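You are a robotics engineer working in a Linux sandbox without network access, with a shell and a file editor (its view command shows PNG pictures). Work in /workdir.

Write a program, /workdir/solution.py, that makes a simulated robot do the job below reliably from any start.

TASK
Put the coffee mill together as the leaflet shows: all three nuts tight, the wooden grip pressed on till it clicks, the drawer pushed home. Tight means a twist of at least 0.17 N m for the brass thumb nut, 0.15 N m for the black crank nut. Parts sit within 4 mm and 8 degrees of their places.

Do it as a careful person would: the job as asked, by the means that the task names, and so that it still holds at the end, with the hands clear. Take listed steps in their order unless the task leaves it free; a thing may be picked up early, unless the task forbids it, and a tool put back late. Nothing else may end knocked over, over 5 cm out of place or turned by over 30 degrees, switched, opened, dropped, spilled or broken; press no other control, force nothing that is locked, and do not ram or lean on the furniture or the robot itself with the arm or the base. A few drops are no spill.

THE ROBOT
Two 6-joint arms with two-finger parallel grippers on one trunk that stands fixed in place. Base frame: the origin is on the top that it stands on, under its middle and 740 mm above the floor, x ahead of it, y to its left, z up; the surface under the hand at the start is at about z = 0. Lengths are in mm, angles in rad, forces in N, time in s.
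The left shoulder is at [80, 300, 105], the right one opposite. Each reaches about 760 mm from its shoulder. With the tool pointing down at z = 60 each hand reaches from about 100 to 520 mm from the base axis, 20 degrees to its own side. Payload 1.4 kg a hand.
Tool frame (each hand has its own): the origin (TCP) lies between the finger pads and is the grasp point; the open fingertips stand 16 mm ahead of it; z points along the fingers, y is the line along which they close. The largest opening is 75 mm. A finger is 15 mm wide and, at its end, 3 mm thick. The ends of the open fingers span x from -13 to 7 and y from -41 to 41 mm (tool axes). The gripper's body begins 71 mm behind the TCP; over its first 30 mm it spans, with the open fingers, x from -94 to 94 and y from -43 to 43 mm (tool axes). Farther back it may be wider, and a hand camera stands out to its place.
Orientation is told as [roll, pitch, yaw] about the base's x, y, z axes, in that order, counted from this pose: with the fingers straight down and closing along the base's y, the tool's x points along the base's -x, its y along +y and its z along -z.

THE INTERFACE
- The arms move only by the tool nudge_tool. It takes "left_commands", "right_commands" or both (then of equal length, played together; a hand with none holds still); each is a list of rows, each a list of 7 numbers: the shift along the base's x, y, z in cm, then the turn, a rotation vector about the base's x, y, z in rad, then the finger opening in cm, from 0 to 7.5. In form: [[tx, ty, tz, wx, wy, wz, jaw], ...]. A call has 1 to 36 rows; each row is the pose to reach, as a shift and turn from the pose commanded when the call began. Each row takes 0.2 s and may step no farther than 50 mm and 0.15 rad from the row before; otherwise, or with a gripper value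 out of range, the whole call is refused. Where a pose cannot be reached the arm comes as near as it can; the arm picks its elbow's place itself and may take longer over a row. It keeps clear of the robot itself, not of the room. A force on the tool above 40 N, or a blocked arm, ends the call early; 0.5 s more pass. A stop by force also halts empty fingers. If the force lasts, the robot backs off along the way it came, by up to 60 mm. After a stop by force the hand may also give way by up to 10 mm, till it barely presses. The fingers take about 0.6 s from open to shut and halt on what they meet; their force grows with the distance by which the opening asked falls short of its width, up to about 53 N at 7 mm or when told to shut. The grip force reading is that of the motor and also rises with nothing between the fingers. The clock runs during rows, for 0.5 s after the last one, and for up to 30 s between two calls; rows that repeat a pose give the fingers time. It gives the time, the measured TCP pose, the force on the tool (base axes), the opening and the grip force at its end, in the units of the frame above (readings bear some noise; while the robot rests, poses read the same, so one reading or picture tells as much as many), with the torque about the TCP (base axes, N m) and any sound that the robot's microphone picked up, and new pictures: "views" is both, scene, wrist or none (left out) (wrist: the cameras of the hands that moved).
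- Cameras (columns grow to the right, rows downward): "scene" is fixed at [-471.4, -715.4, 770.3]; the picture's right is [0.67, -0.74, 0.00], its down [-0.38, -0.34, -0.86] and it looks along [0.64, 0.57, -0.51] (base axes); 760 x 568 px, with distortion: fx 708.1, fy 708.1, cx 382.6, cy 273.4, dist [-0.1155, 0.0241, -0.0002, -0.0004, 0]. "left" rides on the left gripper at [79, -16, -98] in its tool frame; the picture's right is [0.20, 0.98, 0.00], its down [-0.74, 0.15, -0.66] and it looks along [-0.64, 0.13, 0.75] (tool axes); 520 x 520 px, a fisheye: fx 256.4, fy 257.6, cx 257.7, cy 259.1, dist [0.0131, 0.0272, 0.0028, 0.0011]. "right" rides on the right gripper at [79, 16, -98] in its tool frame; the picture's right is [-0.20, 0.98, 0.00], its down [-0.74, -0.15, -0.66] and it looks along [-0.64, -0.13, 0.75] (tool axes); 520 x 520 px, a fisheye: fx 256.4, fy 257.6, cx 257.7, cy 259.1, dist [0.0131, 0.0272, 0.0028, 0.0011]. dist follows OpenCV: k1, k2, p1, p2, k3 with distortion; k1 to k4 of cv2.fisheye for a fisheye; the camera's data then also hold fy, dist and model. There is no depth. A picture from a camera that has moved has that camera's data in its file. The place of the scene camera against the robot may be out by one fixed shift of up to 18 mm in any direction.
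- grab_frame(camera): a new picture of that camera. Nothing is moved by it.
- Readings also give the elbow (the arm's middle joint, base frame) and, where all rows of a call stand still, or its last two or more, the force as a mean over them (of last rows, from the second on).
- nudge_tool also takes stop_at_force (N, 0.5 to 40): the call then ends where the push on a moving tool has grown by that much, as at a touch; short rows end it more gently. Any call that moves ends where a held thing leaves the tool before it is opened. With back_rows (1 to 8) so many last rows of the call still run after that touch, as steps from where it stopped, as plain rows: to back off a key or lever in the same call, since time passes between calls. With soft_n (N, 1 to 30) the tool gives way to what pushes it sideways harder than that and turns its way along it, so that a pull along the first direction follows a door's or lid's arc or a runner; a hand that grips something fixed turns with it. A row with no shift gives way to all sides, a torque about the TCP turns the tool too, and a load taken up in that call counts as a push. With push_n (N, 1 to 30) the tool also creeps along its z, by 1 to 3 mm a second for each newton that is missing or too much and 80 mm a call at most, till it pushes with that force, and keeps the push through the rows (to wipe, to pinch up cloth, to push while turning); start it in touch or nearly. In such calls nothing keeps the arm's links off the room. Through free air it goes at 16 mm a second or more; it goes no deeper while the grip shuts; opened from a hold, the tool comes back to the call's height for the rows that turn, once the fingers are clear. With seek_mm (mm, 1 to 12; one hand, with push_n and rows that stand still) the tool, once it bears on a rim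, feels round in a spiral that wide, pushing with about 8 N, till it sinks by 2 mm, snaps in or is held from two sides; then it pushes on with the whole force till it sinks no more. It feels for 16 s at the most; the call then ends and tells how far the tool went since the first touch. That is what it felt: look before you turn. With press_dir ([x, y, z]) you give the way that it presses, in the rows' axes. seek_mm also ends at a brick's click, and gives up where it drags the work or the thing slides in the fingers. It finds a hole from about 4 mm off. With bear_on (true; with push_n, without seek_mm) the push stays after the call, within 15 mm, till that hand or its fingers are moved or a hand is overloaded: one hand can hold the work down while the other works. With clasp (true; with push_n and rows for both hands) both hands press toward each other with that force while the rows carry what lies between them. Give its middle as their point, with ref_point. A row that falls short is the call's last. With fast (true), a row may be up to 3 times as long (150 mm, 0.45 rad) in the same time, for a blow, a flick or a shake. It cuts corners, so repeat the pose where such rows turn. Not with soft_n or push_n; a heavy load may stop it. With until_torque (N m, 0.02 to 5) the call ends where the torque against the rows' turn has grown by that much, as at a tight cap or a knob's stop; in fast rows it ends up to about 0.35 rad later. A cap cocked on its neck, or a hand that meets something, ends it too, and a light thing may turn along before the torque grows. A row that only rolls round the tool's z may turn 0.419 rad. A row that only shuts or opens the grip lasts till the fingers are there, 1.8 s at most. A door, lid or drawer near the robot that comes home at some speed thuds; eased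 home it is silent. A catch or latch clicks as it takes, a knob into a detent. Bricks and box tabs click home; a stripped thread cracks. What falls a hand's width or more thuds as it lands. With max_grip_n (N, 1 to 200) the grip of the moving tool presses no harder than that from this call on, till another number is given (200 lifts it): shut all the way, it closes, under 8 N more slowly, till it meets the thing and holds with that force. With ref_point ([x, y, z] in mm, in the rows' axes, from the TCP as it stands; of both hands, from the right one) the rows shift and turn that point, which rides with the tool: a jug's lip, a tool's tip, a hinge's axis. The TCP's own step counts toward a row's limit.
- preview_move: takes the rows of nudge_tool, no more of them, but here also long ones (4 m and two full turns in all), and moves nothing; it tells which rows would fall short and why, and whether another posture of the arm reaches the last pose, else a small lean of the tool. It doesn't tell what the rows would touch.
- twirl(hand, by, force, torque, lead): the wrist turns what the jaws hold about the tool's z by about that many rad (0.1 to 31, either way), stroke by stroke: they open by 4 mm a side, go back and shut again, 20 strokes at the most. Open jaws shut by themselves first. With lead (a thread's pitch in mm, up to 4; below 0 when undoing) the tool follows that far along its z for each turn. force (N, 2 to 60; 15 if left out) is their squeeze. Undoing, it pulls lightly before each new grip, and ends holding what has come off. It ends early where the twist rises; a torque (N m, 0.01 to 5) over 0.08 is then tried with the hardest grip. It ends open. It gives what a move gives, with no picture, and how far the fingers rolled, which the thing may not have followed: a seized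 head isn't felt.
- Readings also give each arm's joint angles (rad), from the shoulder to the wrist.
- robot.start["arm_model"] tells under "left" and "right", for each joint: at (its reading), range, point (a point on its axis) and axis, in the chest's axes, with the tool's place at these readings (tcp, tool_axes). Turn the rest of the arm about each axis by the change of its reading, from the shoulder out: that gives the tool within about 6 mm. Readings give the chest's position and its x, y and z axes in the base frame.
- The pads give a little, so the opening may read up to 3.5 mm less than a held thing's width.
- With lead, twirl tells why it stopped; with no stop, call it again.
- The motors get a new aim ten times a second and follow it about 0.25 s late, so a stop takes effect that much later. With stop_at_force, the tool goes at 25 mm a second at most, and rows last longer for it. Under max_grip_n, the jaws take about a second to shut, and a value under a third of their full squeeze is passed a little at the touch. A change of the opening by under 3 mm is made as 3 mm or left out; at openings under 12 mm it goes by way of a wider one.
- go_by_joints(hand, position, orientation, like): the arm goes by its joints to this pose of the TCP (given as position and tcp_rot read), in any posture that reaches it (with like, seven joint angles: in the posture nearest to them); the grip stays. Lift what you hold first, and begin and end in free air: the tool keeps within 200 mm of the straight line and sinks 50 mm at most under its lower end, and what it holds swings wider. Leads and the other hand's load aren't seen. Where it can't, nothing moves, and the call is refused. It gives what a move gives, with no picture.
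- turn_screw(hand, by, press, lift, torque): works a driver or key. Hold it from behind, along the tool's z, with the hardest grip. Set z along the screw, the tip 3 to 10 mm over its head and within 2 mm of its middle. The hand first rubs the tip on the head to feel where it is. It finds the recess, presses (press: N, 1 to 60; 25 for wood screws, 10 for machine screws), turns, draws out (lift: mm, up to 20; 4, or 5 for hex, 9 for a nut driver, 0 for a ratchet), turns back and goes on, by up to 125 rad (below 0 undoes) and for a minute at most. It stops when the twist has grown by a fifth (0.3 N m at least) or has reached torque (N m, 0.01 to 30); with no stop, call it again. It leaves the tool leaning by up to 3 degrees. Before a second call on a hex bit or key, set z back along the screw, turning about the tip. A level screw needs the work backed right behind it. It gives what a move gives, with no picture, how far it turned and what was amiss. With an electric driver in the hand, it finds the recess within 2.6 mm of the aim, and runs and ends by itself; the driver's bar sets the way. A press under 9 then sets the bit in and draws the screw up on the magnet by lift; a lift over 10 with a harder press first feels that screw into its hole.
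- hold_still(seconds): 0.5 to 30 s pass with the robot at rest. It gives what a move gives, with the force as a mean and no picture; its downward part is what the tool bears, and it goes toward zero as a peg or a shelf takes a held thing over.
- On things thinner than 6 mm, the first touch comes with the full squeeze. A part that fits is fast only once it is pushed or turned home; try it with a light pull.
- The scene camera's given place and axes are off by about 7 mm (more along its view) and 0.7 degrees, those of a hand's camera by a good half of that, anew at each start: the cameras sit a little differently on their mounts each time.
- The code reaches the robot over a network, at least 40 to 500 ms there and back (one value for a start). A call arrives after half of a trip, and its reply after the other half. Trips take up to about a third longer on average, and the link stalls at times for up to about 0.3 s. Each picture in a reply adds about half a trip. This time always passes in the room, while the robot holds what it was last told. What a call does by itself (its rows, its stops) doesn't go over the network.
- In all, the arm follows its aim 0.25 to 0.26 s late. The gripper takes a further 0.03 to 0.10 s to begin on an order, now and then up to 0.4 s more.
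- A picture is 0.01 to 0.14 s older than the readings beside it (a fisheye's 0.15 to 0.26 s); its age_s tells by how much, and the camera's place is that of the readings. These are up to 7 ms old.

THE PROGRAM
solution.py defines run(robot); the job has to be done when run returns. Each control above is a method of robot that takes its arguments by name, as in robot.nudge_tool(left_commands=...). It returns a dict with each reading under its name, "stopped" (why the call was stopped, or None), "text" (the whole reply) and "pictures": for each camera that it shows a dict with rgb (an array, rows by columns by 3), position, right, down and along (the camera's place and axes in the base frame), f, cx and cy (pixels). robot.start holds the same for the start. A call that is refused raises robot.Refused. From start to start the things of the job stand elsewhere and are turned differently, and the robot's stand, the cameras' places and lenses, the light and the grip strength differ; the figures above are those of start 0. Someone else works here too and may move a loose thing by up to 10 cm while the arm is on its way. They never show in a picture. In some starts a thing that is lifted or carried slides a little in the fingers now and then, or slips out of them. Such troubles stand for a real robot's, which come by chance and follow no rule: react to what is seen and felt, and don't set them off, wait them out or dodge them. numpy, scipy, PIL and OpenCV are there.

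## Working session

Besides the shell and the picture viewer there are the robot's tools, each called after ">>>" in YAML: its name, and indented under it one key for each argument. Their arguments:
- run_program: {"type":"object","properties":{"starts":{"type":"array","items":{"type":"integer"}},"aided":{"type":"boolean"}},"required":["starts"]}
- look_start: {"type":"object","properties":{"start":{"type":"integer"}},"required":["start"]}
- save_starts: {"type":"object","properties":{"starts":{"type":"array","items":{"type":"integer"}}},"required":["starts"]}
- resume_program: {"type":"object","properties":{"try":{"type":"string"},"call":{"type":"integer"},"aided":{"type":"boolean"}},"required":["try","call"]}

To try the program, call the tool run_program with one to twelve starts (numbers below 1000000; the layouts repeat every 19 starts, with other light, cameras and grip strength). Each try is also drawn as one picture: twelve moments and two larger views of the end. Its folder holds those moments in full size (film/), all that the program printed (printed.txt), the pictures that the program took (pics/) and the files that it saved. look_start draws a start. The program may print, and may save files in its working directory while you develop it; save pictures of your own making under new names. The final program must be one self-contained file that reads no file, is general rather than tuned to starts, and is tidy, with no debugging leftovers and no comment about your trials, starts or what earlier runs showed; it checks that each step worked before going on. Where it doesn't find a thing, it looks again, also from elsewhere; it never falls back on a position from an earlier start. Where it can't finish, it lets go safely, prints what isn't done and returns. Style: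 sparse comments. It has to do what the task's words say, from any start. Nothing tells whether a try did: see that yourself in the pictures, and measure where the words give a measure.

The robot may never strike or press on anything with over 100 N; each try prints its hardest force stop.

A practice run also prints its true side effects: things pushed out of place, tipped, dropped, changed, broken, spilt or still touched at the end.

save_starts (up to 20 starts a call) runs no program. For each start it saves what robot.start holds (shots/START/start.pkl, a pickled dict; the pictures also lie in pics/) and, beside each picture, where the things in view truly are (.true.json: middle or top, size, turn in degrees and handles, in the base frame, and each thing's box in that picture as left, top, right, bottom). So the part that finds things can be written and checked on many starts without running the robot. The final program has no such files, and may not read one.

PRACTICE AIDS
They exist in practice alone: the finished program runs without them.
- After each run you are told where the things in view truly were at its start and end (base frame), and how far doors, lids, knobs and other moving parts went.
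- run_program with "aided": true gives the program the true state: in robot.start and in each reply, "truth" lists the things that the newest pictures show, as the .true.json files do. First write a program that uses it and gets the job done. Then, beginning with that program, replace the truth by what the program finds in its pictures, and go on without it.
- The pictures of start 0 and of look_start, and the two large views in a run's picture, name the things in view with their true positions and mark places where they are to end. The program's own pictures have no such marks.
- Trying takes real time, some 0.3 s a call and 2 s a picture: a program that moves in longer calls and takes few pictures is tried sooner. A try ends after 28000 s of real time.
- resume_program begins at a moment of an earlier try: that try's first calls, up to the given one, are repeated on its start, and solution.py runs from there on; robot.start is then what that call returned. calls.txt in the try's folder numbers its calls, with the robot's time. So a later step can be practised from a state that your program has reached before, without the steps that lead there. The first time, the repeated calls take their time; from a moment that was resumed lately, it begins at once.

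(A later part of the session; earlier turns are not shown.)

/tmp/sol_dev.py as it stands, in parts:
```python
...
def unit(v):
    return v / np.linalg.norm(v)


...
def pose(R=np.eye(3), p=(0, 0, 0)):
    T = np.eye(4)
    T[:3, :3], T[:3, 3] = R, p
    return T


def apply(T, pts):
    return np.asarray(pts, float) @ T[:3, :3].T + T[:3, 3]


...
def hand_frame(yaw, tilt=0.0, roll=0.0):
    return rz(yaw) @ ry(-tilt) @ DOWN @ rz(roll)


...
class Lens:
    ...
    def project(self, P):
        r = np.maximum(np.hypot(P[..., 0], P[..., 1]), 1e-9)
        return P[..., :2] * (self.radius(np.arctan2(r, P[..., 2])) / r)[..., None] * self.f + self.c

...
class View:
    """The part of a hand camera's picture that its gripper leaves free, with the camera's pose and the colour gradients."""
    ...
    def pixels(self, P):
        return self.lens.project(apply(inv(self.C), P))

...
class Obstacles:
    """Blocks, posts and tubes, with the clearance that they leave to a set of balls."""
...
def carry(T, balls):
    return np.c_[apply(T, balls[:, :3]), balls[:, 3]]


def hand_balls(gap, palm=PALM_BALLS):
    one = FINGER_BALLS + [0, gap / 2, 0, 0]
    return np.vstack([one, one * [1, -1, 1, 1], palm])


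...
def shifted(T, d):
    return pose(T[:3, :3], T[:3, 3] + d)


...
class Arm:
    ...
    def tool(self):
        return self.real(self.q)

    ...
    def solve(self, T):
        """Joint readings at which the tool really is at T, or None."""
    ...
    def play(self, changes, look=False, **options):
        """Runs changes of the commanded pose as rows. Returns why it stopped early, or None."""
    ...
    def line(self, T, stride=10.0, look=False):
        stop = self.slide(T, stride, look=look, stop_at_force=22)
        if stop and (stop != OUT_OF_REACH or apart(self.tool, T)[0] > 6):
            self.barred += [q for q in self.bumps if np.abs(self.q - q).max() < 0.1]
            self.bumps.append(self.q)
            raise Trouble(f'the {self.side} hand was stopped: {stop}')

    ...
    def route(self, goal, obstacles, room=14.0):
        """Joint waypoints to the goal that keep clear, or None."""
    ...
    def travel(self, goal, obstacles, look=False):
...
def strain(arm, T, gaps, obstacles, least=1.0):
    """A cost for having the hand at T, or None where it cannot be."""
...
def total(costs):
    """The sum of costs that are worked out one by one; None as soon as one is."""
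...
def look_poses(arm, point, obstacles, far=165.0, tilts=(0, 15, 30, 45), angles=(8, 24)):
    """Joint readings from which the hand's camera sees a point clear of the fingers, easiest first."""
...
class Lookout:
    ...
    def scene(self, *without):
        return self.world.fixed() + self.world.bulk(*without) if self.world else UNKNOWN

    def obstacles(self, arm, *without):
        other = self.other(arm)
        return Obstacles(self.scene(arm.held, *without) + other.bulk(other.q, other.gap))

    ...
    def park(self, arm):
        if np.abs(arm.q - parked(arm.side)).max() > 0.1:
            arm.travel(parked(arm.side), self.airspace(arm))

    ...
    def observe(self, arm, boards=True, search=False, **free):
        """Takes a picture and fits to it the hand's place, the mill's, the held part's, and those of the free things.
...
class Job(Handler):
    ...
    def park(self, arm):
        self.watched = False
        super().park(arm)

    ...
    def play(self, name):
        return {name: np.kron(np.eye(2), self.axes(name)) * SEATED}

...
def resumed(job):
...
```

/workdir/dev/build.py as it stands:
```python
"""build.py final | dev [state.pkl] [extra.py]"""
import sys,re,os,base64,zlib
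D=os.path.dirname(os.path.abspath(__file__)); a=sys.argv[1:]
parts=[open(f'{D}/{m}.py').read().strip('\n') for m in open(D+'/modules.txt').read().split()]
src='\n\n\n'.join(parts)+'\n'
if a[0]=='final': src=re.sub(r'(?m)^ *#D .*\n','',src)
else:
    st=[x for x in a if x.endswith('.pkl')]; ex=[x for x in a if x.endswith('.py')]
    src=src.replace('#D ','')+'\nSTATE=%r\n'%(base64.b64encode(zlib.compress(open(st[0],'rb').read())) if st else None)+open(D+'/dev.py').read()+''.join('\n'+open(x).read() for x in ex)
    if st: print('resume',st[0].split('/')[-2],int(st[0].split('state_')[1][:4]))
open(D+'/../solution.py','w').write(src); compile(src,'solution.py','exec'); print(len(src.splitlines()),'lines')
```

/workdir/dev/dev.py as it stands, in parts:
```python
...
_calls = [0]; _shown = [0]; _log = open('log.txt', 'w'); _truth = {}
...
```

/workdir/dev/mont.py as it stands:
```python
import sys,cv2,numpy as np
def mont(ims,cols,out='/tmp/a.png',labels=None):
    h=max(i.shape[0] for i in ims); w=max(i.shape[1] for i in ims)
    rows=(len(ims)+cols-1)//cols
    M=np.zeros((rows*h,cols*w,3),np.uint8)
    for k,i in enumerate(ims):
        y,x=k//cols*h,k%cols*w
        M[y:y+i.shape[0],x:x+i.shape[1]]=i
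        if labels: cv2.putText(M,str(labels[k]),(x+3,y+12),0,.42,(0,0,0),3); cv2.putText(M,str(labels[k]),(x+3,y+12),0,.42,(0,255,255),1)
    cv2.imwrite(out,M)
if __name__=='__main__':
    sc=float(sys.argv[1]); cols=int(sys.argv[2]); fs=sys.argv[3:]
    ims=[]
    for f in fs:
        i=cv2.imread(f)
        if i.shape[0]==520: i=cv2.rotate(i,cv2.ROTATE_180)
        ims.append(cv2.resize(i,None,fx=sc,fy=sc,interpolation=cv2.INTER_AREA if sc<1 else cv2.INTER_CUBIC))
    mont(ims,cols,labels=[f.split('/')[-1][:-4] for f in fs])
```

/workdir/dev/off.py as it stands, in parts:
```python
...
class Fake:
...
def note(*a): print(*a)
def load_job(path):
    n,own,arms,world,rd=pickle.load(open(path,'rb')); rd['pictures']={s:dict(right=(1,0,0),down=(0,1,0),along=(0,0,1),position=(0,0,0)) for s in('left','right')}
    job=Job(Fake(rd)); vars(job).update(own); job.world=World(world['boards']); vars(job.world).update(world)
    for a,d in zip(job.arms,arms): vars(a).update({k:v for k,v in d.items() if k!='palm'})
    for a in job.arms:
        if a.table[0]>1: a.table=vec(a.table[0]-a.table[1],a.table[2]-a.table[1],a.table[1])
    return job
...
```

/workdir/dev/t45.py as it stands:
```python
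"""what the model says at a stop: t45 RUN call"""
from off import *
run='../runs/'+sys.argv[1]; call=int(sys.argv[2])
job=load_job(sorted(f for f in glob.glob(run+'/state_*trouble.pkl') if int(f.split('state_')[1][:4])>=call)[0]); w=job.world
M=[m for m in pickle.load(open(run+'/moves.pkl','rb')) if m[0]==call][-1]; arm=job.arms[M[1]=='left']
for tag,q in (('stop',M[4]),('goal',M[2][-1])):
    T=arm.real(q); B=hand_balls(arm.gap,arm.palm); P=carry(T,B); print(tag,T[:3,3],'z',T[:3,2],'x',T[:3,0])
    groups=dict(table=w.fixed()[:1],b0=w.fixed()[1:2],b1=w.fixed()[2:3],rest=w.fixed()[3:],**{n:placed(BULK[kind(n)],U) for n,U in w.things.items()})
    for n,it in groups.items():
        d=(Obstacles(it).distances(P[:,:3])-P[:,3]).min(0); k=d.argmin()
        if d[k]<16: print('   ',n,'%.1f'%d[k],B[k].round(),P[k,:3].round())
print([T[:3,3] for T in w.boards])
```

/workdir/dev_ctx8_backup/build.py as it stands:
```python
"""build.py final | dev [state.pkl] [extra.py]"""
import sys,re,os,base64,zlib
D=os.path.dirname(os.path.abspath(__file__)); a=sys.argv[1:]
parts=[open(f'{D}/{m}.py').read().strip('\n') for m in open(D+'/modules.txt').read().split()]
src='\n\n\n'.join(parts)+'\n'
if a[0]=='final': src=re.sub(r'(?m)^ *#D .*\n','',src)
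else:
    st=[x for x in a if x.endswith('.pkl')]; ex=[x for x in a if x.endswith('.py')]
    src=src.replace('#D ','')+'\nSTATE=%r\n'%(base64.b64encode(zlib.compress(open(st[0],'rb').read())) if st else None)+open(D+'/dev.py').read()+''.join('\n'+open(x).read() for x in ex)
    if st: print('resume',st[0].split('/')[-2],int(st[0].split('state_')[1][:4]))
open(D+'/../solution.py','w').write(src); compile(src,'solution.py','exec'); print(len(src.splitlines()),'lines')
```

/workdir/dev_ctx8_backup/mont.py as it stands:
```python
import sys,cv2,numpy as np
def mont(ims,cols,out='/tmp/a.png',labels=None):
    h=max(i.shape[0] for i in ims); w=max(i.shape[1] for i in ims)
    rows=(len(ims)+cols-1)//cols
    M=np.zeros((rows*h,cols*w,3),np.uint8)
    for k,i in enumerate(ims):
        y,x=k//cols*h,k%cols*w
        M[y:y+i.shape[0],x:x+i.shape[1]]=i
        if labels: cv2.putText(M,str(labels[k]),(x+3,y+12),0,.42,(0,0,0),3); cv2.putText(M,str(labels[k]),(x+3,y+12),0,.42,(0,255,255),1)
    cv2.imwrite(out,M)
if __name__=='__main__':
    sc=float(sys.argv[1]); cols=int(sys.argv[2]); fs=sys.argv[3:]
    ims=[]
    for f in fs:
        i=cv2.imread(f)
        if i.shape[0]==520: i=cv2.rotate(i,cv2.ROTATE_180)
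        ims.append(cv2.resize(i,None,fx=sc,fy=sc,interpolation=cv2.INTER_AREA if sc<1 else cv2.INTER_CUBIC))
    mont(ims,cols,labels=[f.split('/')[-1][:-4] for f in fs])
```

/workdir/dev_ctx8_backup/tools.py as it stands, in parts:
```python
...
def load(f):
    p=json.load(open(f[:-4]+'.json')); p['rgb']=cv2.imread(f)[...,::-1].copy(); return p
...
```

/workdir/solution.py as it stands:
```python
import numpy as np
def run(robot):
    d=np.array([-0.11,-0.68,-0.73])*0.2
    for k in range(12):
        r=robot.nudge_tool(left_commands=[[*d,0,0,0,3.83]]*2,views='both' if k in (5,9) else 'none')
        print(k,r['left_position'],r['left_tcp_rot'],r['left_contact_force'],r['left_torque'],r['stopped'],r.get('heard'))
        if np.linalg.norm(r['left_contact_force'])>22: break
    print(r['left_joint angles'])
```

```bash
cd /workdir/dev; cat > x5.py <<'E'
def run(robot):
    job = resumed(Job(robot)); w = job.world
    note({n: T[:3, 3].round() for n, T in w.things.items()}, [T[:3, 3] for T in w.boards])
    arm = job.use(job.arms[0]); helper = job.arms[1]
    p = vec(330, w.boards[0][1, 3] - 200, 0)
    for tilt, gap in ((25, 38), (35, 38), (45, 38), (45, 0), (55, 38), (68, 38)):
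        R = hand_frame(0.0, np.radians(tilt)); arm.jaw = gap
        low = carry(pose(R), hand_balls(gap, arm.palm)); low = -(low[:, 2] - low[:, 3]).min()
        p[0] = 330 + 3 * max(tilt - 25, 0)
        arm.travel(arm.solve(pose(R, p + (low + 50) * UP)), job.obstacles(arm), look=True)
        job.observe(arm)
        arm.line(pose(R, p + (low + 20) * UP), 6, look=True)
        job.observe(arm)
        for k in range(14):
            arm.play([vec(0, 0, -2, 0, 0, 0)] * 2, stop_at_force=15)
            f = arm.get('contact_force'); note(tilt, gap, 'clear', arm.tool[2, 3] - low, 'z', arm.tool[2, 3], np.degrees(np.arccos(-arm.tool[2, 2])), f, arm.get('torque'))
            if f[2] > 9: break
        arm.order = None
        arm.line(shifted(arm.tool, 60 * UP))
    arm.jaw = 38
    for n, T in enumerate([pose(hand_frame(0.5, 0.8), (370, -60, 200)), pose(hand_frame(0.1, 1.2), (420, -100, 200))]):
        job.park(helper)
        arm.travel(arm.solve(T), job.obstacles(arm), look=True); job.observe(arm, body=vec(1,1,1,.01,.01,.01))
        point = apply(arm.tool, (-60, 0, -90)); views = []
        for want in (unit(vec(0, 1, 0)), unit(vec(-0.5, 1, 0.6))):
            opts = sorted(look_poses(helper, point, job.obstacles(helper), 230, (35, 50, 65), (10, 25, 39)), key=lambda o: o[0] + 20 * (1 - abs(unit(o[2] - point) @ (arm.tool[:3, :3] @ want * np.sign(arm.tool[1, 1]) ** 0))))
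            for _, q, _ in opts[:5]:
                if helper.route(q, job.obstacles(helper)):
                    helper.travel(q, job.obstacles(helper), look=True); v = job.observe(helper).view
                    pickle.dump((dict(job.readings['pictures']['left']), v.C, arm.tool, arm.gap), open('side_%d.pkl' % _calls[0], 'wb')); break
E
python build.py dev ../runs/044_start134/state_0022_step1.pkl x5.py; ./py - <<'E'
from off import *
job=load_job('../runs/044_start134/state_0022_step1.pkl'); w=job.world
print({n: T[:3, 3].round() for n, T in w.things.items()}, [T[:3, 3] for T in w.boards])
E
```

```text
resume 044_start134 22
2824 lines
{'body': array([247., 120.,   0.]), 'leaflet': array([504.,  46.,   0.]), 'hopper': array([290., 316.,   8.]), 'drawer': array([166., 422.,   9.]), 'cover': array([227., -61.,   9.]), 'dish': array([ 324., -307.,    1.]), 'ring': array([154., 268.,   8.]), 'crank': array([ 154., -126.,   10.]), 'washer': array([ 231., -196.,   16.]), 'nut1': array([82.,  9., 20.]), 'nut2': array([157., -55.,   9.]), 'cap': array([ 346., -139.,   16.]), 'bush': array([316., -40.,   9.]), 'grip': array([ 137., -185.,   18.]), 'spindle': array([176., 344.,   8.])} [array([ 230.05, -110.87,    0.  ]), array([227.31, 350.44,   0.  ])]
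```

```bash
cd /workdir/dev; sed -i 's/p = vec(330, w.boards\[0\]\[1, 3\] - 200, 0)/p = vec(330, -415, 0)/' x5.py; python build.py dev ../runs/044_start134/state_0022_step1.pkl x5.py
```

```text
resume 044_start134 22
2824 lines
```

>>> resume_program:
  try: "044_start134"
  call: 22

```text
start 134: the program ran to its end; ended at 209 s after 96 calls; force stops 0; side effects: none; picture: runs/046_start134/film.png
truly, at the start (base frame, mm): coffee mill body middle [248.0, 120.0, 49.0], turned -74.0 degrees; burr spindle middle [180.0, 345.0, 64.0], turned -90.0 degrees; copper hopper middle [292.0, 315.0, 34.0], turned -90.0 degrees; spindle bush middle [316.0, -40.0, 17.0], turned -104.0 degrees; hopper cover middle [227.0, -60.0, 15.0], turned -90.0 degrees; mill crank middle [111.0, -136.0, 18.0], turned -167.0 degrees; brass washer middle [230.0, -195.0, 18.0], turned -90.0 degrees; grounds drawer middle [204.0, 422.0, 31.0], turned -90.0 degrees; brass thumb nut middle [157.0, -54.0, 18.0], turned -154.0 degrees; brass thumb nut middle [82.0, 10.0, 10.0], turned 150.0 degrees; black crank nut middle [357.0, -138.0, 14.0], turned -85.0 degrees; wooden crank grip middle [151.0, -195.0, 21.0], turned 70.0 degrees; table football ball middle [324.0, -304.0, 22.0], turned 105.0 degrees; small ball dish middle [324.0, -304.0, 10.0], turned -75.0 degrees; burr board middle [230.0, 350.0, 17.0], turned -90.0 degrees; coffee mill leaflet middle [501.0, 45.0, 133.0], turned -95.0 degrees
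truly, at the end (base frame, mm): coffee mill body middle [248.0, 120.0, 49.0], turned -74.0 degrees; ring burr middle [156.0, 269.0, 16.0], turned 81.0 degrees; burr spindle middle [180.0, 345.0, 64.0], turned -90.0 degrees; copper hopper middle [292.0, 315.0, 34.0], turned -90.0 degrees; spindle bush middle [316.0, -40.0, 17.0], turned -104.0 degrees; hopper cover middle [227.0, -60.0, 15.0], turned -90.0 degrees; mill crank middle [111.0, -136.0, 18.0], turned -167.0 degrees; brass washer middle [230.0, -195.0, 18.0], turned -90.0 degrees; grounds drawer middle [204.0, 422.0, 31.0], turned -90.0 degrees; brass thumb nut middle [157.0, -54.0, 18.0], turned -154.0 degrees; brass thumb nut middle [82.0, 10.0, 10.0], turned 150.0 degrees; black crank nut middle [357.0, -138.0, 14.0], turned -85.0 degrees; wooden crank grip middle [151.0, -195.0, 21.0], turned 70.0 degrees; coffee mill leaflet middle [501.0, 45.0, 133.0], turned -95.0 degrees; crank board middle [230.0, -110.0, 10.0], turned -90.0 degrees; table football ball middle [324.0, -304.0, 22.0], turned 105.0 degrees
```

```bash
cd /workdir/dev; grep clear ../runs/046_start134/log.txt | awk '{k=$2" "$3; a[k]=b[k]; b[k]=c[k]; c[k]=d[k]; d[k]=$0; if(!(k in o)){o[k]=++n; key[n]=k}} END{for(i=1;i<=n;i++){k=key[i]; print a[k]; print b[k]; print c[k]; print d[k]; print ""}}'; cat > t47.py <<'E'
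from off import *
run='../runs/046_start134'
job=load_job('../runs/044_start134/state_0022_step1.pkl'); arm=Job(Fake(dict(job.readings,pictures={s:dict(right=(1,0,0),down=(0,1,0),along=(0,0,1),position=(0,0,0)) for s in('left','right')}))).arms[0]
ims=[]
for f in sorted(glob.glob(run+'/side_*.pkl')):
    d,C,T,gap=pickle.load(open(f,'rb')); v=View(d,C)
    c=v.pixels(apply(T,(-40,0,-80))); k=-800/2/(130*v.lens.f[0]/np.linalg.norm(apply(T,(-40,0,-80))-C[:3,3]))
    A=np.array([[k,0,400-k*c[0]],[0,k,400-k*c[1]]])
    im=cv2.warpAffine((255*(d['rgb'][...,::-1]/255)**0.55).astype('uint8'),A,(800,800),flags=cv2.INTER_CUBIC)
    m=np.zeros((800,800),'uint8')
    for b in carry(inv(C)@T,hand_balls(gap,arm.palm)):
        n=unit(b[:3]); a=unit(np.cross(n,[0,1,0.1])); c=np.cross(n,a)
        P=b[:3]+b[3]*np.array([np.cos(t)*a+np.sin(t)*c for t in np.linspace(0,6.28,40)])
        cv2.fillPoly(m,[(v.lens.project(P)@A[:,:2].T+A[:,2]).astype('int32')],255)
    cv2.drawContours(im,cv2.findContours(m,cv2.RETR_LIST,cv2.CHAIN_APPROX_NONE)[0],-1,(0,255,255),1)
    print(f,'eye in tool',apply(inv(T),C[:3,3])); ims.append(im)
cv2.imwrite('/tmp/a.png',np.vstack([np.hstack(ims[:2]),np.hstack(ims[2:4])]) if len(ims)==4 else np.hstack(ims))
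E
./py t47.py
```

```text
[32] 25 38 clear 4.64 z 21.61 25.00 [-1.50 -0.40 1.60] [0.02 0.07 -0.02]
[33] 25 38 clear 2.69 z 19.66 25.00 [0.60 -0.50 1.80] [-0.02 0.07 -0.05]
[34] 25 38 clear 1.03 z 17.99 24.96 [-0.40 -1.70 7.80] [0.13 0.08 0.05]
[35] 25 38 clear 0.83 z 17.80 24.96 [-1.00 -1.30 10.70] [0.19 0.09 0.05]

[46] 35 38 clear 3.33 z 19.92 35.29 [-0.50 0.10 2.10] [-0.05 0.03 -0.03]
[47] 35 38 clear 1.40 z 17.98 35.36 [1.00 -0.30 1.30] [-0.05 0.04 0.00]
[48] 35 38 clear 0.63 z 17.21 35.19 [-2.90 0.00 8.10] [-0.12 0.06 -0.02]
[49] 35 38 clear -0.24 z 16.34 35.20 [-6.10 0.10 16.70] [-0.30 0.06 -0.10]

[60] 45 38 clear 3.70 z 19.45 45.12 [0.20 -0.30 2.00] [-0.03 0.10 -0.01]
[61] 45 38 clear 2.46 z 18.21 45.24 [-0.10 0.40 1.10] [-0.03 0.07 -0.03]
[62] 45 38 clear 0.74 z 16.49 45.25 [-3.40 -0.20 8.00] [-0.18 0.10 -0.11]
[63] 45 38 clear 0.25 z 16.00 45.16 [-6.70 2.90 12.60] [-0.25 0.11 -0.17]

[73] 45 0 clear 4.76 z 20.51 45.02 [-0.70 0.00 2.00] [0.02 0.05 0.07]
[74] 45 0 clear 2.95 z 18.70 45.04 [-0.80 0.40 1.00] [0.03 0.05 0.01]
[75] 45 0 clear 0.75 z 16.50 45.06 [-1.00 0.40 2.90] [0.06 0.06 0.05]
[76] 45 0 clear 0.26 z 16.01 45.12 [-4.10 1.40 11.70] [-0.02 0.13 0.02]

[90] 55 38 clear -1.36 z 29.83 54.97 [0.20 -0.70 2.50] [-0.03 0.06 0.00]
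[91] 55 38 clear -3.06 z 28.13 54.99 [0.50 -0.20 1.90] [-0.03 0.04 -0.03]
[92] 55 38 clear -5.54 z 25.65 54.95 [-0.80 0.20 2.60] [0.01 0.08 -0.02]
[93] 55 38 clear -6.96 z 24.23 55.02 [0.40 -0.20 1.30] [-0.02 0.10 -0.04]

[107] 68 38 clear -2.27 z 58.98 68.22 [-0.10 -0.30 2.30] [-0.03 0.07 -0.02]
[108] 68 38 clear -3.96 z 57.28 68.23 [-0.70 0.70 2.60] [-0.01 0.08 -0.02]
[109] 68 38 clear -5.75 z 55.50 68.25 [0.20 -0.50 3.20] [0.00 0.08 -0.02]
[110] 68 38 clear -6.22 z 55.02 68.29 [-3.10 0.40 10.50] [0.11 1.62 0.07]

../runs/046_start134/side_113.pkl eye in tool [ -32.64  229.69 -115.05]
../runs/046_start134/side_114.pkl eye in tool [-118.26  214.21  -31.27]
../runs/046_start134/side_117.pkl eye in tool [-62.81 229.05 -97.  ]
../runs/046_start134/side_118.pkl eye in tool [-113.76  220.76 -116.96]
```

View /tmp/a.png

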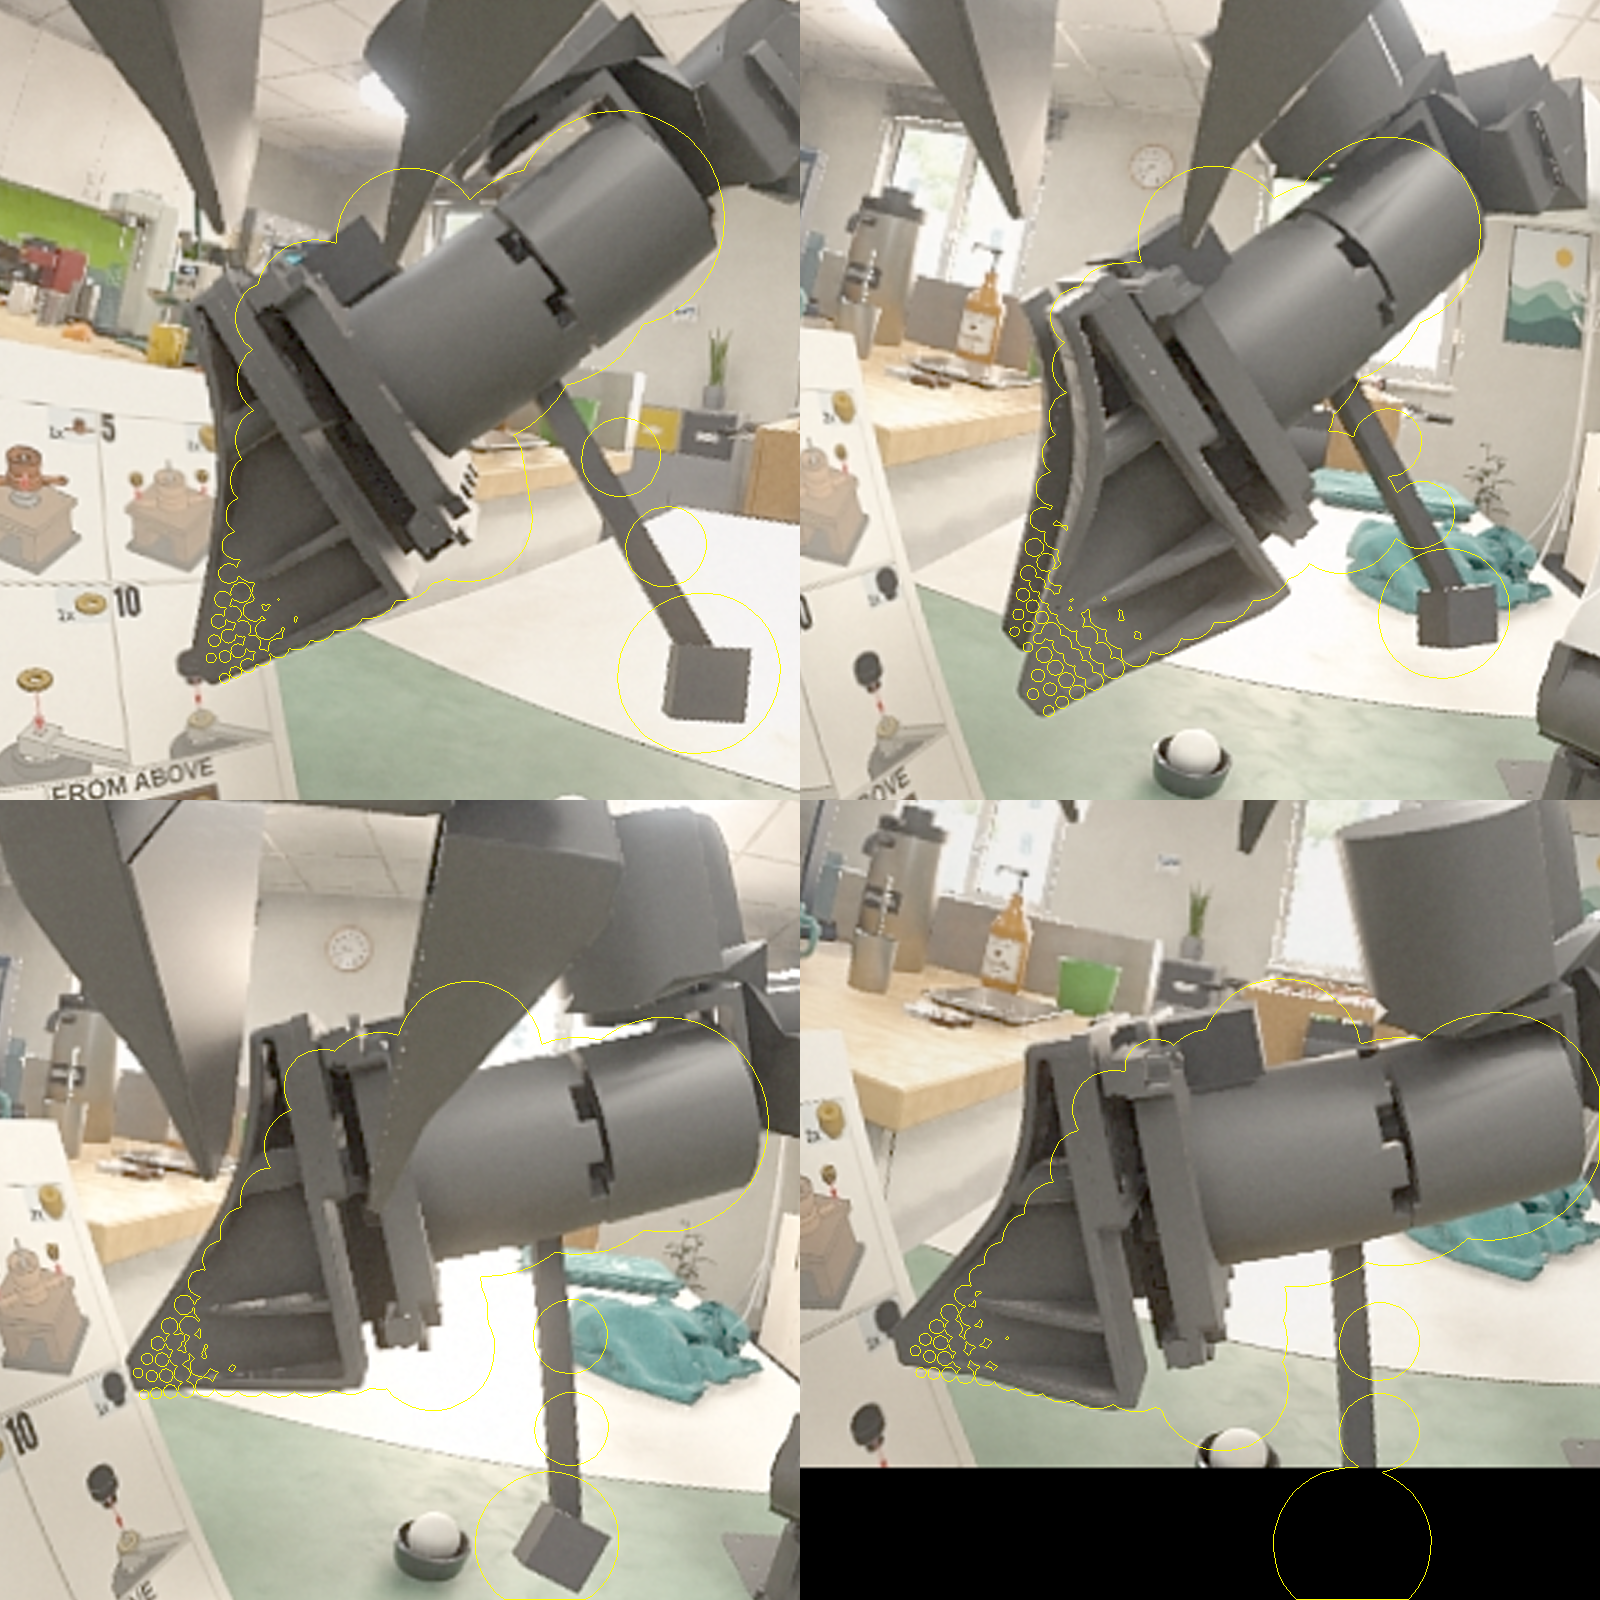

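```bash
cd /workdir/dev; cat > x5.py <<'E'
def run(robot):
    job = resumed(Job(robot)); w = job.world
    arm = job.use(job.arms[0]); helper = job.arms[1]
    for tilt, gap, lean in ((-20, 38, 0), (-30, 38, 0), (-36, 38, 0), (-44, 38, 0), (-44, 0, 0), (-52, 38, 0), (-60, 38, 0), (-40, 38, 0.25), (-40, 38, -0.25)):
        best = None
        for yaw in np.arange(24) * np.pi / 12:
            for p in (vec(x, y, 0) for x in (230, 280, 330, 380, 430) for y in (-420, -470)):
                R = hand_frame(yaw, np.radians(tilt)) @ rx(lean); arm.jaw = gap
                low = carry(pose(R), hand_balls(gap, arm.palm)); low = -(low[:, 2] - low[:, 3]).min()
                c = total(strain(arm, pose(R, p + (low + up) * UP), [gap], Obstacles(job.scene()[1:]), 12) for up in (5, 50))
                if c and (best is None or c < best[0]): best = c, R, p, low
        if best is None: note('none', tilt); continue
        _, R, p, low = best
        arm.travel(arm.solve(pose(R, p + (low + 50) * UP)), job.obstacles(arm), look=True)
        job.observe(arm)
        arm.line(pose(R, p + (low + 20) * UP), 6)
        for k in range(14):
            arm.play([vec(0, 0, -2, 0, 0, 0)] * 2, stop_at_force=15)
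            f = arm.get('contact_force'); note(tilt, '%d,%g' % (gap, lean), 'clear', arm.tool[2, 3] - low, 'z', arm.tool[2, 3], arm.tool[2, :3], f, arm.get('torque') @ arm.tool[:3, :3])
            if f[2] > 9: break
        arm.order = None
        arm.line(shifted(arm.tool, 50 * UP))
E
python build.py dev ../runs/044_start134/state_0022_step1.pkl x5.py
```

```text
resume 044_start134 22
2816 lines
```

>>> resume_program:
  try: "044_start134"
  call: 22

```text
start 134: the program ran to its end; ended at 206 s after 88 calls; force stops 0; side effects: none; picture: runs/047_start134/film.png
truly, at the start (base frame, mm): coffee mill body middle [248.0, 120.0, 49.0], turned -74.0 degrees; burr spindle middle [180.0, 345.0, 64.0], turned -90.0 degrees; copper hopper middle [292.0, 315.0, 34.0], turned -90.0 degrees; spindle bush middle [316.0, -40.0, 17.0], turned -104.0 degrees; hopper cover middle [227.0, -60.0, 15.0], turned -90.0 degrees; mill crank middle [111.0, -136.0, 18.0], turned -167.0 degrees; brass washer middle [230.0, -195.0, 18.0], turned -90.0 degrees; grounds drawer middle [204.0, 422.0, 31.0], turned -90.0 degrees; brass thumb nut middle [157.0, -54.0, 18.0], turned -154.0 degrees; brass thumb nut middle [82.0, 10.0, 10.0], turned 150.0 degrees; black crank nut middle [357.0, -138.0, 14.0], turned -85.0 degrees; wooden crank grip middle [151.0, -195.0, 21.0], turned 70.0 degrees; table football ball middle [324.0, -304.0, 22.0], turned 105.0 degrees; small ball dish middle [324.0, -304.0, 10.0], turned -75.0 degrees; burr board middle [230.0, 350.0, 17.0], turned -90.0 degrees; coffee mill leaflet middle [501.0, 45.0, 133.0], turned -95.0 degrees
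truly, at the end (base frame, mm): coffee mill body middle [248.0, 120.0, 49.0], turned -74.0 degrees; ring burr middle [156.0, 269.0, 16.0], turned 81.0 degrees; burr spindle middle [180.0, 345.0, 64.0], turned -90.0 degrees; copper hopper middle [292.0, 315.0, 34.0], turned -90.0 degrees; spindle bush middle [316.0, -40.0, 17.0], turned -104.0 degrees; hopper cover middle [227.0, -60.0, 15.0], turned -90.0 degrees; mill crank middle [111.0, -136.0, 18.0], turned -167.0 degrees; brass washer middle [230.0, -195.0, 18.0], turned -90.0 degrees; grounds drawer middle [204.0, 422.0, 31.0], turned -90.0 degrees; brass thumb nut middle [157.0, -54.0, 18.0], turned -154.0 degrees; brass thumb nut middle [82.0, 10.0, 10.0], turned 150.0 degrees; black crank nut middle [357.0, -138.0, 14.0], turned -85.0 degrees; wooden crank grip middle [151.0, -195.0, 21.0], turned 70.0 degrees; table football ball middle [324.0, -304.0, 22.0], turned 105.0 degrees; small ball dish middle [324.0, -304.0, 10.0], turned -75.0 degrees; red-striped towel middle [296.0, 571.0, 20.0], its own corners [[391.0, 648.0, 2.0], [324.0, 563.0, 1.0], [233.0, 493.0, 1.0], [249.0, 680.0, 1.0]], 24% lying open
```

```bash
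cd /workdir/dev; grep -v "clear\|obs" ../runs/047_start134/log.txt; grep clear ../runs/047_start134/log.txt | awk '{k=$2" "$3; b[k]=c[k]; c[k]=d[k]; d[k]=$0; if(!(k in o)){o[k]=++n; key[n]=k}} END{for(i=1;i<=n;i++){k=key[i];  print b[k]; print c[k]; print d[k]; print ""}}'
```

```text
[33] -20 38,0 clear 3.81 z 19.55 [ 0.35  0.01 -0.94] [-0.70 0.30 0.80] [-0.    0.01 -0.  ]
[34] -20 38,0 clear 3.29 z 19.04 [ 0.35  0.01 -0.94] [0.90 1.20 5.70] [ 0.05 -0.03  0.02]
[35] -20 38,0 clear 2.99 z 18.74 [ 0.35  0.01 -0.94] [5.80 2.80 12.40] [ 0.2  -0.14 -0.02]

[46] -30 38,0 clear 4.54 z 19.57 [ 0.5  -0.01 -0.86] [-0.20 0.80 3.80] [-0.1  -0.08  0.  ]
[47] -30 38,0 clear 4.24 z 19.26 [ 0.51 -0.01 -0.86] [3.60 3.40 8.70] [-0.22 -0.1   0.01]
[48] -30 38,0 clear 4.03 z 19.06 [ 0.51 -0.01 -0.86] [4.60 2.70 11.10] [-0.26 -0.11  0.05]

[60] -36 38,0 clear 4.37 z 18.77 [ 0.6   0.01 -0.8 ] [-1.40 3.00 5.00] [ 0.1  -0.06  0.02]
[61] -36 38,0 clear 4.15 z 18.54 [ 0.6   0.01 -0.8 ] [0.70 2.90 8.10] [ 0.13 -0.1  -0.03]
[62] -36 38,0 clear 3.97 z 18.36 [ 0.61  0.   -0.79] [1.60 5.60 9.30] [ 0.04 -0.13  0.02]

[68] -44 38,0 clear 14.24 z 30.41 [ 0.7   0.   -0.72] [-0.40 0.00 2.00] [-0.05 -0.02 -0.  ]
[69] -44 38,0 clear 13.73 z 29.90 [ 0.7   0.   -0.71] [-2.20 0.20 4.80] [-0.05 -0.59  0.05]
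[70] -44 38,0 clear 13.53 z 29.70 [ 0.7   0.   -0.71] [0.70 0.40 11.60] [-0.33 -1.32  0.15]

[76] -44 0,0 clear 13.59 z 29.76 [ 0.69  0.   -0.72] [0.50 0.10 1.20] [-0.01  0.08  0.01]
[77] -44 0,0 clear 12.88 z 29.05 [ 0.69  0.   -0.72] [0.30 0.30 7.80] [-0.19 -0.75  0.12]
[78] -44 0,0 clear 12.67 z 28.84 [ 0.69  0.   -0.72] [2.30 -0.10 12.20] [-0.35 -1.36  0.14]

[85] -52 38,0 clear 13.71 z 44.26 [ 0.79 -0.01 -0.61] [-1.90 1.70 3.70] [-0.09 -0.32  0.04]
[86] -52 38,0 clear 14.48 z 45.03 [ 0.8  -0.01 -0.6 ] [-1.10 0.60 8.20] [-0.24 -0.82 -0.02]
[87] -52 38,0 clear 15.20 z 45.75 [ 0.81 -0.01 -0.59] [-3.90 1.70 14.00] [-0.53 -1.53 -0.08]

[94] -60 38,0 clear 12.55 z 57.09 [ 0.86 -0.01 -0.5 ] [-0.40 0.20 2.20] [ 0.04 -0.04  0.05]
[95] -60 38,0 clear 12.53 z 57.06 [ 0.87 -0.   -0.49] [-2.70 1.90 8.00] [-0.24 -0.83 -0.04]
[96] -60 38,0 clear 13.39 z 57.93 [ 0.88 -0.   -0.48] [-4.80 -0.50 11.10] [-0.48 -1.25  0.01]

[101] -40 38,0.25 clear 13.26 z 30.72 [ 0.63 -0.2  -0.75] [-0.40 -0.50 1.00] [0.05 0.07 0.02]
[102] -40 38,0.25 clear 12.85 z 30.31 [ 0.64 -0.2  -0.75] [-2.00 -1.30 6.90] [-0.32 -0.74  0.12]
[103] -40 38,0.25 clear 12.55 z 30.01 [ 0.64 -0.19 -0.75] [1.30 0.70 12.80] [-0.67 -1.36  0.22]

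[107] -40 38,-0.25 clear 16.80 z 34.26 [ 0.65  0.19 -0.74] [0.30 0.10 2.80] [ 0.07 -0.02  0.03]
[108] -40 38,-0.25 clear 15.41 z 32.87 [ 0.65  0.19 -0.74] [0.80 -2.00 8.20] [ 0.49 -0.88 -0.08]
[109] -40 38,-0.25 clear 15.28 z 32.74 [ 0.65  0.18 -0.74] [0.30 -0.70 14.70] [ 0.76 -1.55 -0.15]
```

```bash
cd /workdir/dev; ./lg 044_start144 170 560 | tail -60; ./py t45.py 044_start144 $(grep -m1 "met something" ../runs/044_start144/log.txt | sed 's/^\[\([0-9]*\)\].*/\1/')
```

```text
[567] ---- checkpoint trouble
[571] locate drawer [(0.52 5 1) (0.51 4.70 0) (0.51 4.70 0) (0.37 2.30 1)]
[571] plan drawer left 1.69 1.04 0 [ 1. -2.3 40.5]
[574] TROUBLE the fingers met something on their way to the drawer
[574] ---- checkpoint trouble
[578] locate drawer [(0.53 5.10 1) (0.53 4.90 0) (0.53 4.90 0) (0.39 2.90 0)]
[578] plan drawer left 1.69 1.08 0 [ 1. -2.3 40.5]
[581] TROUBLE the fingers met something on their way to the drawer
[581] ---- checkpoint trouble
[585] locate drawer [(0.53 5.10 1) (0.53 4.90 0) (0.53 4.90 0) (0.38 2.50 1)]
[585] plan drawer left 1.69 1.06 0 [ 1. -2.3 40.5]
[588] TROUBLE the fingers met something on their way to the drawer
[588] ---- checkpoint trouble
[592] locate drawer [(0.49 4.50 1) (0.50 4.40 0) (0.50 4.40 0) (0.36 2.30 1)]
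[592] plan drawer left 1.69 1.07 0 [ 1. -2.3 40.5]
[595] TROUBLE the fingers met something on their way to the drawer
[595] ---- checkpoint trouble
[599] locate drawer [(0.52 4.80 1) (0.52 4.60 0) (0.52 4.60 0) (0.38 2.40 1)]
[599] plan drawer left 1.70 1.10 0 [ 1. -2.3 40.5]
[605] gripped drawer 11.20 9.60 [ 3.47 -1.22 1.9 ][-0.3 -0.6 -0.1]
[605] in hand [-1.93 -0.05 2.67][0.1 0. 0.1] 1.02
[607] at mill 0.68
[608] watch right [ 5.78 -255.71 69.12] [ 0.57 -0.16 -0.8 ]
[608] cross [0. 0.73] [-0.06 0.04 0.18][0.1 0.1 0. ] 0.17
[609] at [ -1.56 5.88 104.66] 0.88 [0.40 0.80 1.30] [([295 193 41] [17 64] -177 1)]
[609] back [ -1.22 -11.67 4.51]
[610] at [-1.3 2.27 97.44] 0.27 [-1.70 0.60 1] [([294 185 38] [14 62] -177 1)]
[610] back [-1. -4.44 1.97]
[612] cross [0. 0.68] [-0.1 0.06 0.16][ 0. -0. 0.] 0.18
[612] at [ 1.03 0.76 97.34] 0.44 [-3.40 0.10 -0.80] [([292 186 36] [12 60] -176 1)]
[612] back [ 0.68 -4.34 1.07]
[613] at [-0.7 0.31 82.75] 0.56 [-0.50 1.50 -0.70] [([295 172 36] [12 60] -176 1)]
[614] at [ 0.06 -0.15 64.07] 0.50 [-2.90 1.80 -0.40] [([295 154 36] [12 59] -176 0)]
[615] at [ 0.42 -0.19 39.5 ] 0.16 [-2.80 1.20 -1.60] [([296 129 36] [13 59] -176 0)]
[617] ---- checkpoint drawerin
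[619] guesses drawer [6.63 6.58 4.14 4.11 1.62 1.24]
[619] drawer 6.63 [ 0.94 -3.15 39.19] [([296 130 35] [7 63] -176 5) ([301 64 49] [0 97] -177 0)]
[619] push left 50.86 -0.75 39.19
[620] at mill 0.54
[622] pushed 3.50 [-3.35 0.67 -3.89][ 0.1 0.6 -0.2] [-0.10 7.20 1.10] None
[625] guesses drawer [3.49 3.4 2.37][ 4.9 -40.1 -64.6]
[625] drawer 3.49 [ 0.12 -1.42 4.39] [([297 86 35] [12 58] -175 0) ([300 62 49] [0 97] -175 0)]
[625] push left 50.86 -0.75 4.39
[626] at mill 0.55
[628] pushed 4.50 [-1.63 1.65 -3.8 ][0.7 0.7 0. ] [-1.90 10.20 1.20] None
[631] guesses drawer [3.26 3.1 2.48][ 56.8 -94. -96.2]
[631] drawer 3.26 [ 0.2 -2.38 3.77] [([298 86 35] [12 58] -175 0) ([300 62 49] [0 97] -175 0)]
[631] push left 50.86 -0.75 3.77
[632] at mill 0.43
[634] pushed 5.50 [-0.18 1.78 -1.36][0.3 0.3 0.2] [-4.90 11.80 0.60] None
[637] guesses drawer [2.95 2.93 2.07][ 50.3 47.6 -102.2]
[637] drawer 2.95 [0.21 0.08 5.01] [([299 85 35] [12 58] -176 0) ([301 61 49] [0 97] -176 0)]
[637] push left 50.86 -0.75 5.01
[638] at mill 0.49
[640] pushed 6.50 [-1.51 1.08 -0.94][ 0.2 0.1 -0.3] [2 9.90 1.10] None
[643] guesses drawer [3.36 3.28 1.73][ 50.1 49.1 -90.8]
[643] drawer 3.36 [ 0.66 -1.88 3.88] [([298 84 35] [12 58] -176 0) ([301 60 49] [0 97] -176 0)]
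[643] TROUBLE the drawer does not go home
[643] ---- checkpoint trouble
[644] ---- checkpoint end
stop [213.17 372.97  62.87] z [-0.01 -0.01 -1.  ] x [ 0.02 -1.    0.01]
    drawer 6.0 [ 6. 11. 14.  2.] [202. 367.  49.]
goal [213.99 373.14  50.21] z [-0.01  0.   -1.  ] x [ 0.01 -1.   -0.  ]
    drawer -0.3 [-2. 11. 14.  2.] [203. 375.  36.]
[array([ 284.15, -157.86,    0.  ]), array([277.62, 302.64,   0.  ])]
```

```bash
cd /workdir/dev; grep -A1 -h "gripped drawer" ../runs/04[0-4]*/log.txt | grep -v "obs\|^--" | cut -c1-150; sed -n '572,575p;600,605p' ../runs/044_start144/trace.txt | cut -c1-330; cd ../runs/044_start144; ls o0572* o0643* o0600* o0605* o0625*; python ../../dev/mont.py 1 3 o0572_obs_drawer.png o0600_obs_drawer.png o0605_obs_drawer.png o0619_find_drawer.png o0625_find_drawer.png o0643_find_drawer.png
```

```text
[763] gripped drawer 55.40 55.40 [ 0.46 -1.04 -0.48][ 0.2 -0.1 -0.3]
[776] gripped drawer 11.20 9.60 [-0.87  2.37  1.47][ 0.7 -0.1  0.5]
[727] gripped drawer 11.50 9.60 [-2.2   0.14  0.16][0.1 0.3 0.2]
[590] gripped drawer 11.20 9.60 [3.19 2.05 1.42][ 0.8 -0.5  0.5]
[572] gripped drawer 11.40 9.60 [0.47 0.6  0.61][ 0.4  0.1 -0.3]
[620] gripped drawer 11.20 9.60 [ 0.27  0.36 -1.37][-0.1 -0.5  0.2]
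[761] gripped drawer 11.50 9.60 [-1.02  2.05  0.16][-0.   0.3  0. ]
[605] gripped drawer 11.20 9.60 [ 3.47 -1.22  1.9 ][-0.3 -0.6 -0.1]
[679] gripped drawer 11.20 9.60 [ 1.14 -0.1  -1.74][-0.  -0.4 -0.4]
[690] gripped drawer 11.20 9.60 [2.26 0.9  1.49][-0.1 -0.5  0.9]
[700] gripped drawer 11.60 9.60 [ 0.27 -0.3   0.16][-0.2  0.1 -0.2]
[663] gripped drawer 11.20 9.60 [1.4  1.23 1.47][ 0.3 -0.3  0.4]
[666] gripped drawer 11.20 9.60 [ 1.32 -0.89 -1.34][-0.1 -0.5 -0.2]
[681] gripped drawer 11.00 9.60 [0.19 1.04 1.74][ 0.  -0.2 -0.3]
[719] gripped drawer 11.30 9.60 [-0.04 -0.92  1.06][-0.1 -0.2  0.1]
[740] gripped drawer 11.50 9.60 [-1.45  0.36  0.48][ 0.2  0.5 -0.4]
572 nudge_tool left (13, [-6.01, -2.9, -3.07, -0.18, 0.15, 1.2, 4.56]) {'views': 'wrist'} [215.1, 372.3, 87.2] [1.5, 0.2, 0.2] [0.0, -0.03, -0.05] 45.8 None {}
573 nudge_tool left (3, [0.37, 0.0, -2.28, -0.01, -0.02, 0.01, 1.92]) {'views': 'none', 'stop_at_force': 22} [214.1, 372.8, 65.8] [-0.2, -0.9, 1.6] [0.07, 0.06, -0.02] 19.8 None {}
574 nudge_tool left (5, [0.0, 0.01, -1.88, 0.0, 0.0, -0.0, 1.92]) {'views': 'none', 'stop_at_force': 14} [214.4, 372.5, 58.3] [0.4, -0.7, -1.9] [-0.01, -0.02, 0.0] 19.8 stopped in row 4 (left hand): the force on the tool changed by as much as was asked; the commanded pose now lies on the row's line, as far along as the tool got 
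575 nudge_tool left (6, [-0.03, -0.13, 3.64, -0.0, 0.0, 0.01, 1.92]) {'views': 'none', 'stop_at_force': 20} [214.4, 371.8, 94.3] [1.0, 1.1, -2.3] [0.04, -0.01, -0.04] 19.8 None {}
600 nudge_tool left (13, [-6.07, -2.89, -3.13, -0.18, 0.14, 1.22, 4.56]) {'views': 'wrist'} [215.5, 371.8, 86.9] [1.2, 2.2, 1.2] [-0.01, -0.02, -0.05] 46.0 None {}
601 nudge_tool left (3, [0.33, -0.06, -2.27, -0.01, -0.02, 0.01, 1.92]) {'views': 'none', 'stop_at_force': 22} [214.9, 371.7, 65.0] [0.4, -1.4, 1.8] [-0.04, 0.03, 0.0] 19.0 None {}
602 nudge_tool left (5, [-0.13, -0.02, -1.84, -0.0, -0.0, -0.02, 1.92]) {'views': 'none', 'stop_at_force': 14} [211.4, 371.0, 47.0] [-0.6, 0.3, 7.7] [-0.03, 0.01, 0.02] 19.0 None {}
603 nudge_tool left (1, [0.23, 0.25, -0.04, 0.02, 0.01, 0.01, 1.92]) {'views': 'none', 'stop_at_force': 22} [210.7, 370.8, 46.2] [0.0, 1.4, 6.5] [0.05, 0.01, -0.05] 19.0 None {}
604 nudge_tool left (1, [0.49, -0.08, 0.17, -0.0, -0.02, 0.0, 1.92]) {'views': 'none', 'stop_at_force': 22} [212.9, 370.6, 47.1] [-2.3, 2.3, 5.0] [0.01, 0.13, 0.01] 19.0 None {}
605 nudge_tool left (2, [0.0, 0.0, 0.0, 0.0, 0.0, 0.0, 0.0]) {'views': 'wrist', 'max_grip_n': 60} [218.1, 370.5, 48.9] [-3.3, 1.4, 10.6] [0.15, -0.19, 0.0] 11.2 None {}
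o0572_obs.pkl
o0572_obs_drawer.png
o0600_obs.pkl
o0600_obs_drawer.png
o0605_obs.pkl
o0605_obs_drawer.png
o0625_find.pkl
o0625_find_drawer.png
o0625_obs.pkl
o0625_obs_crank.png
o0643_find.pkl
o0643_find_drawer.png
o0643_obs.pkl
o0643_obs_crank.png
```

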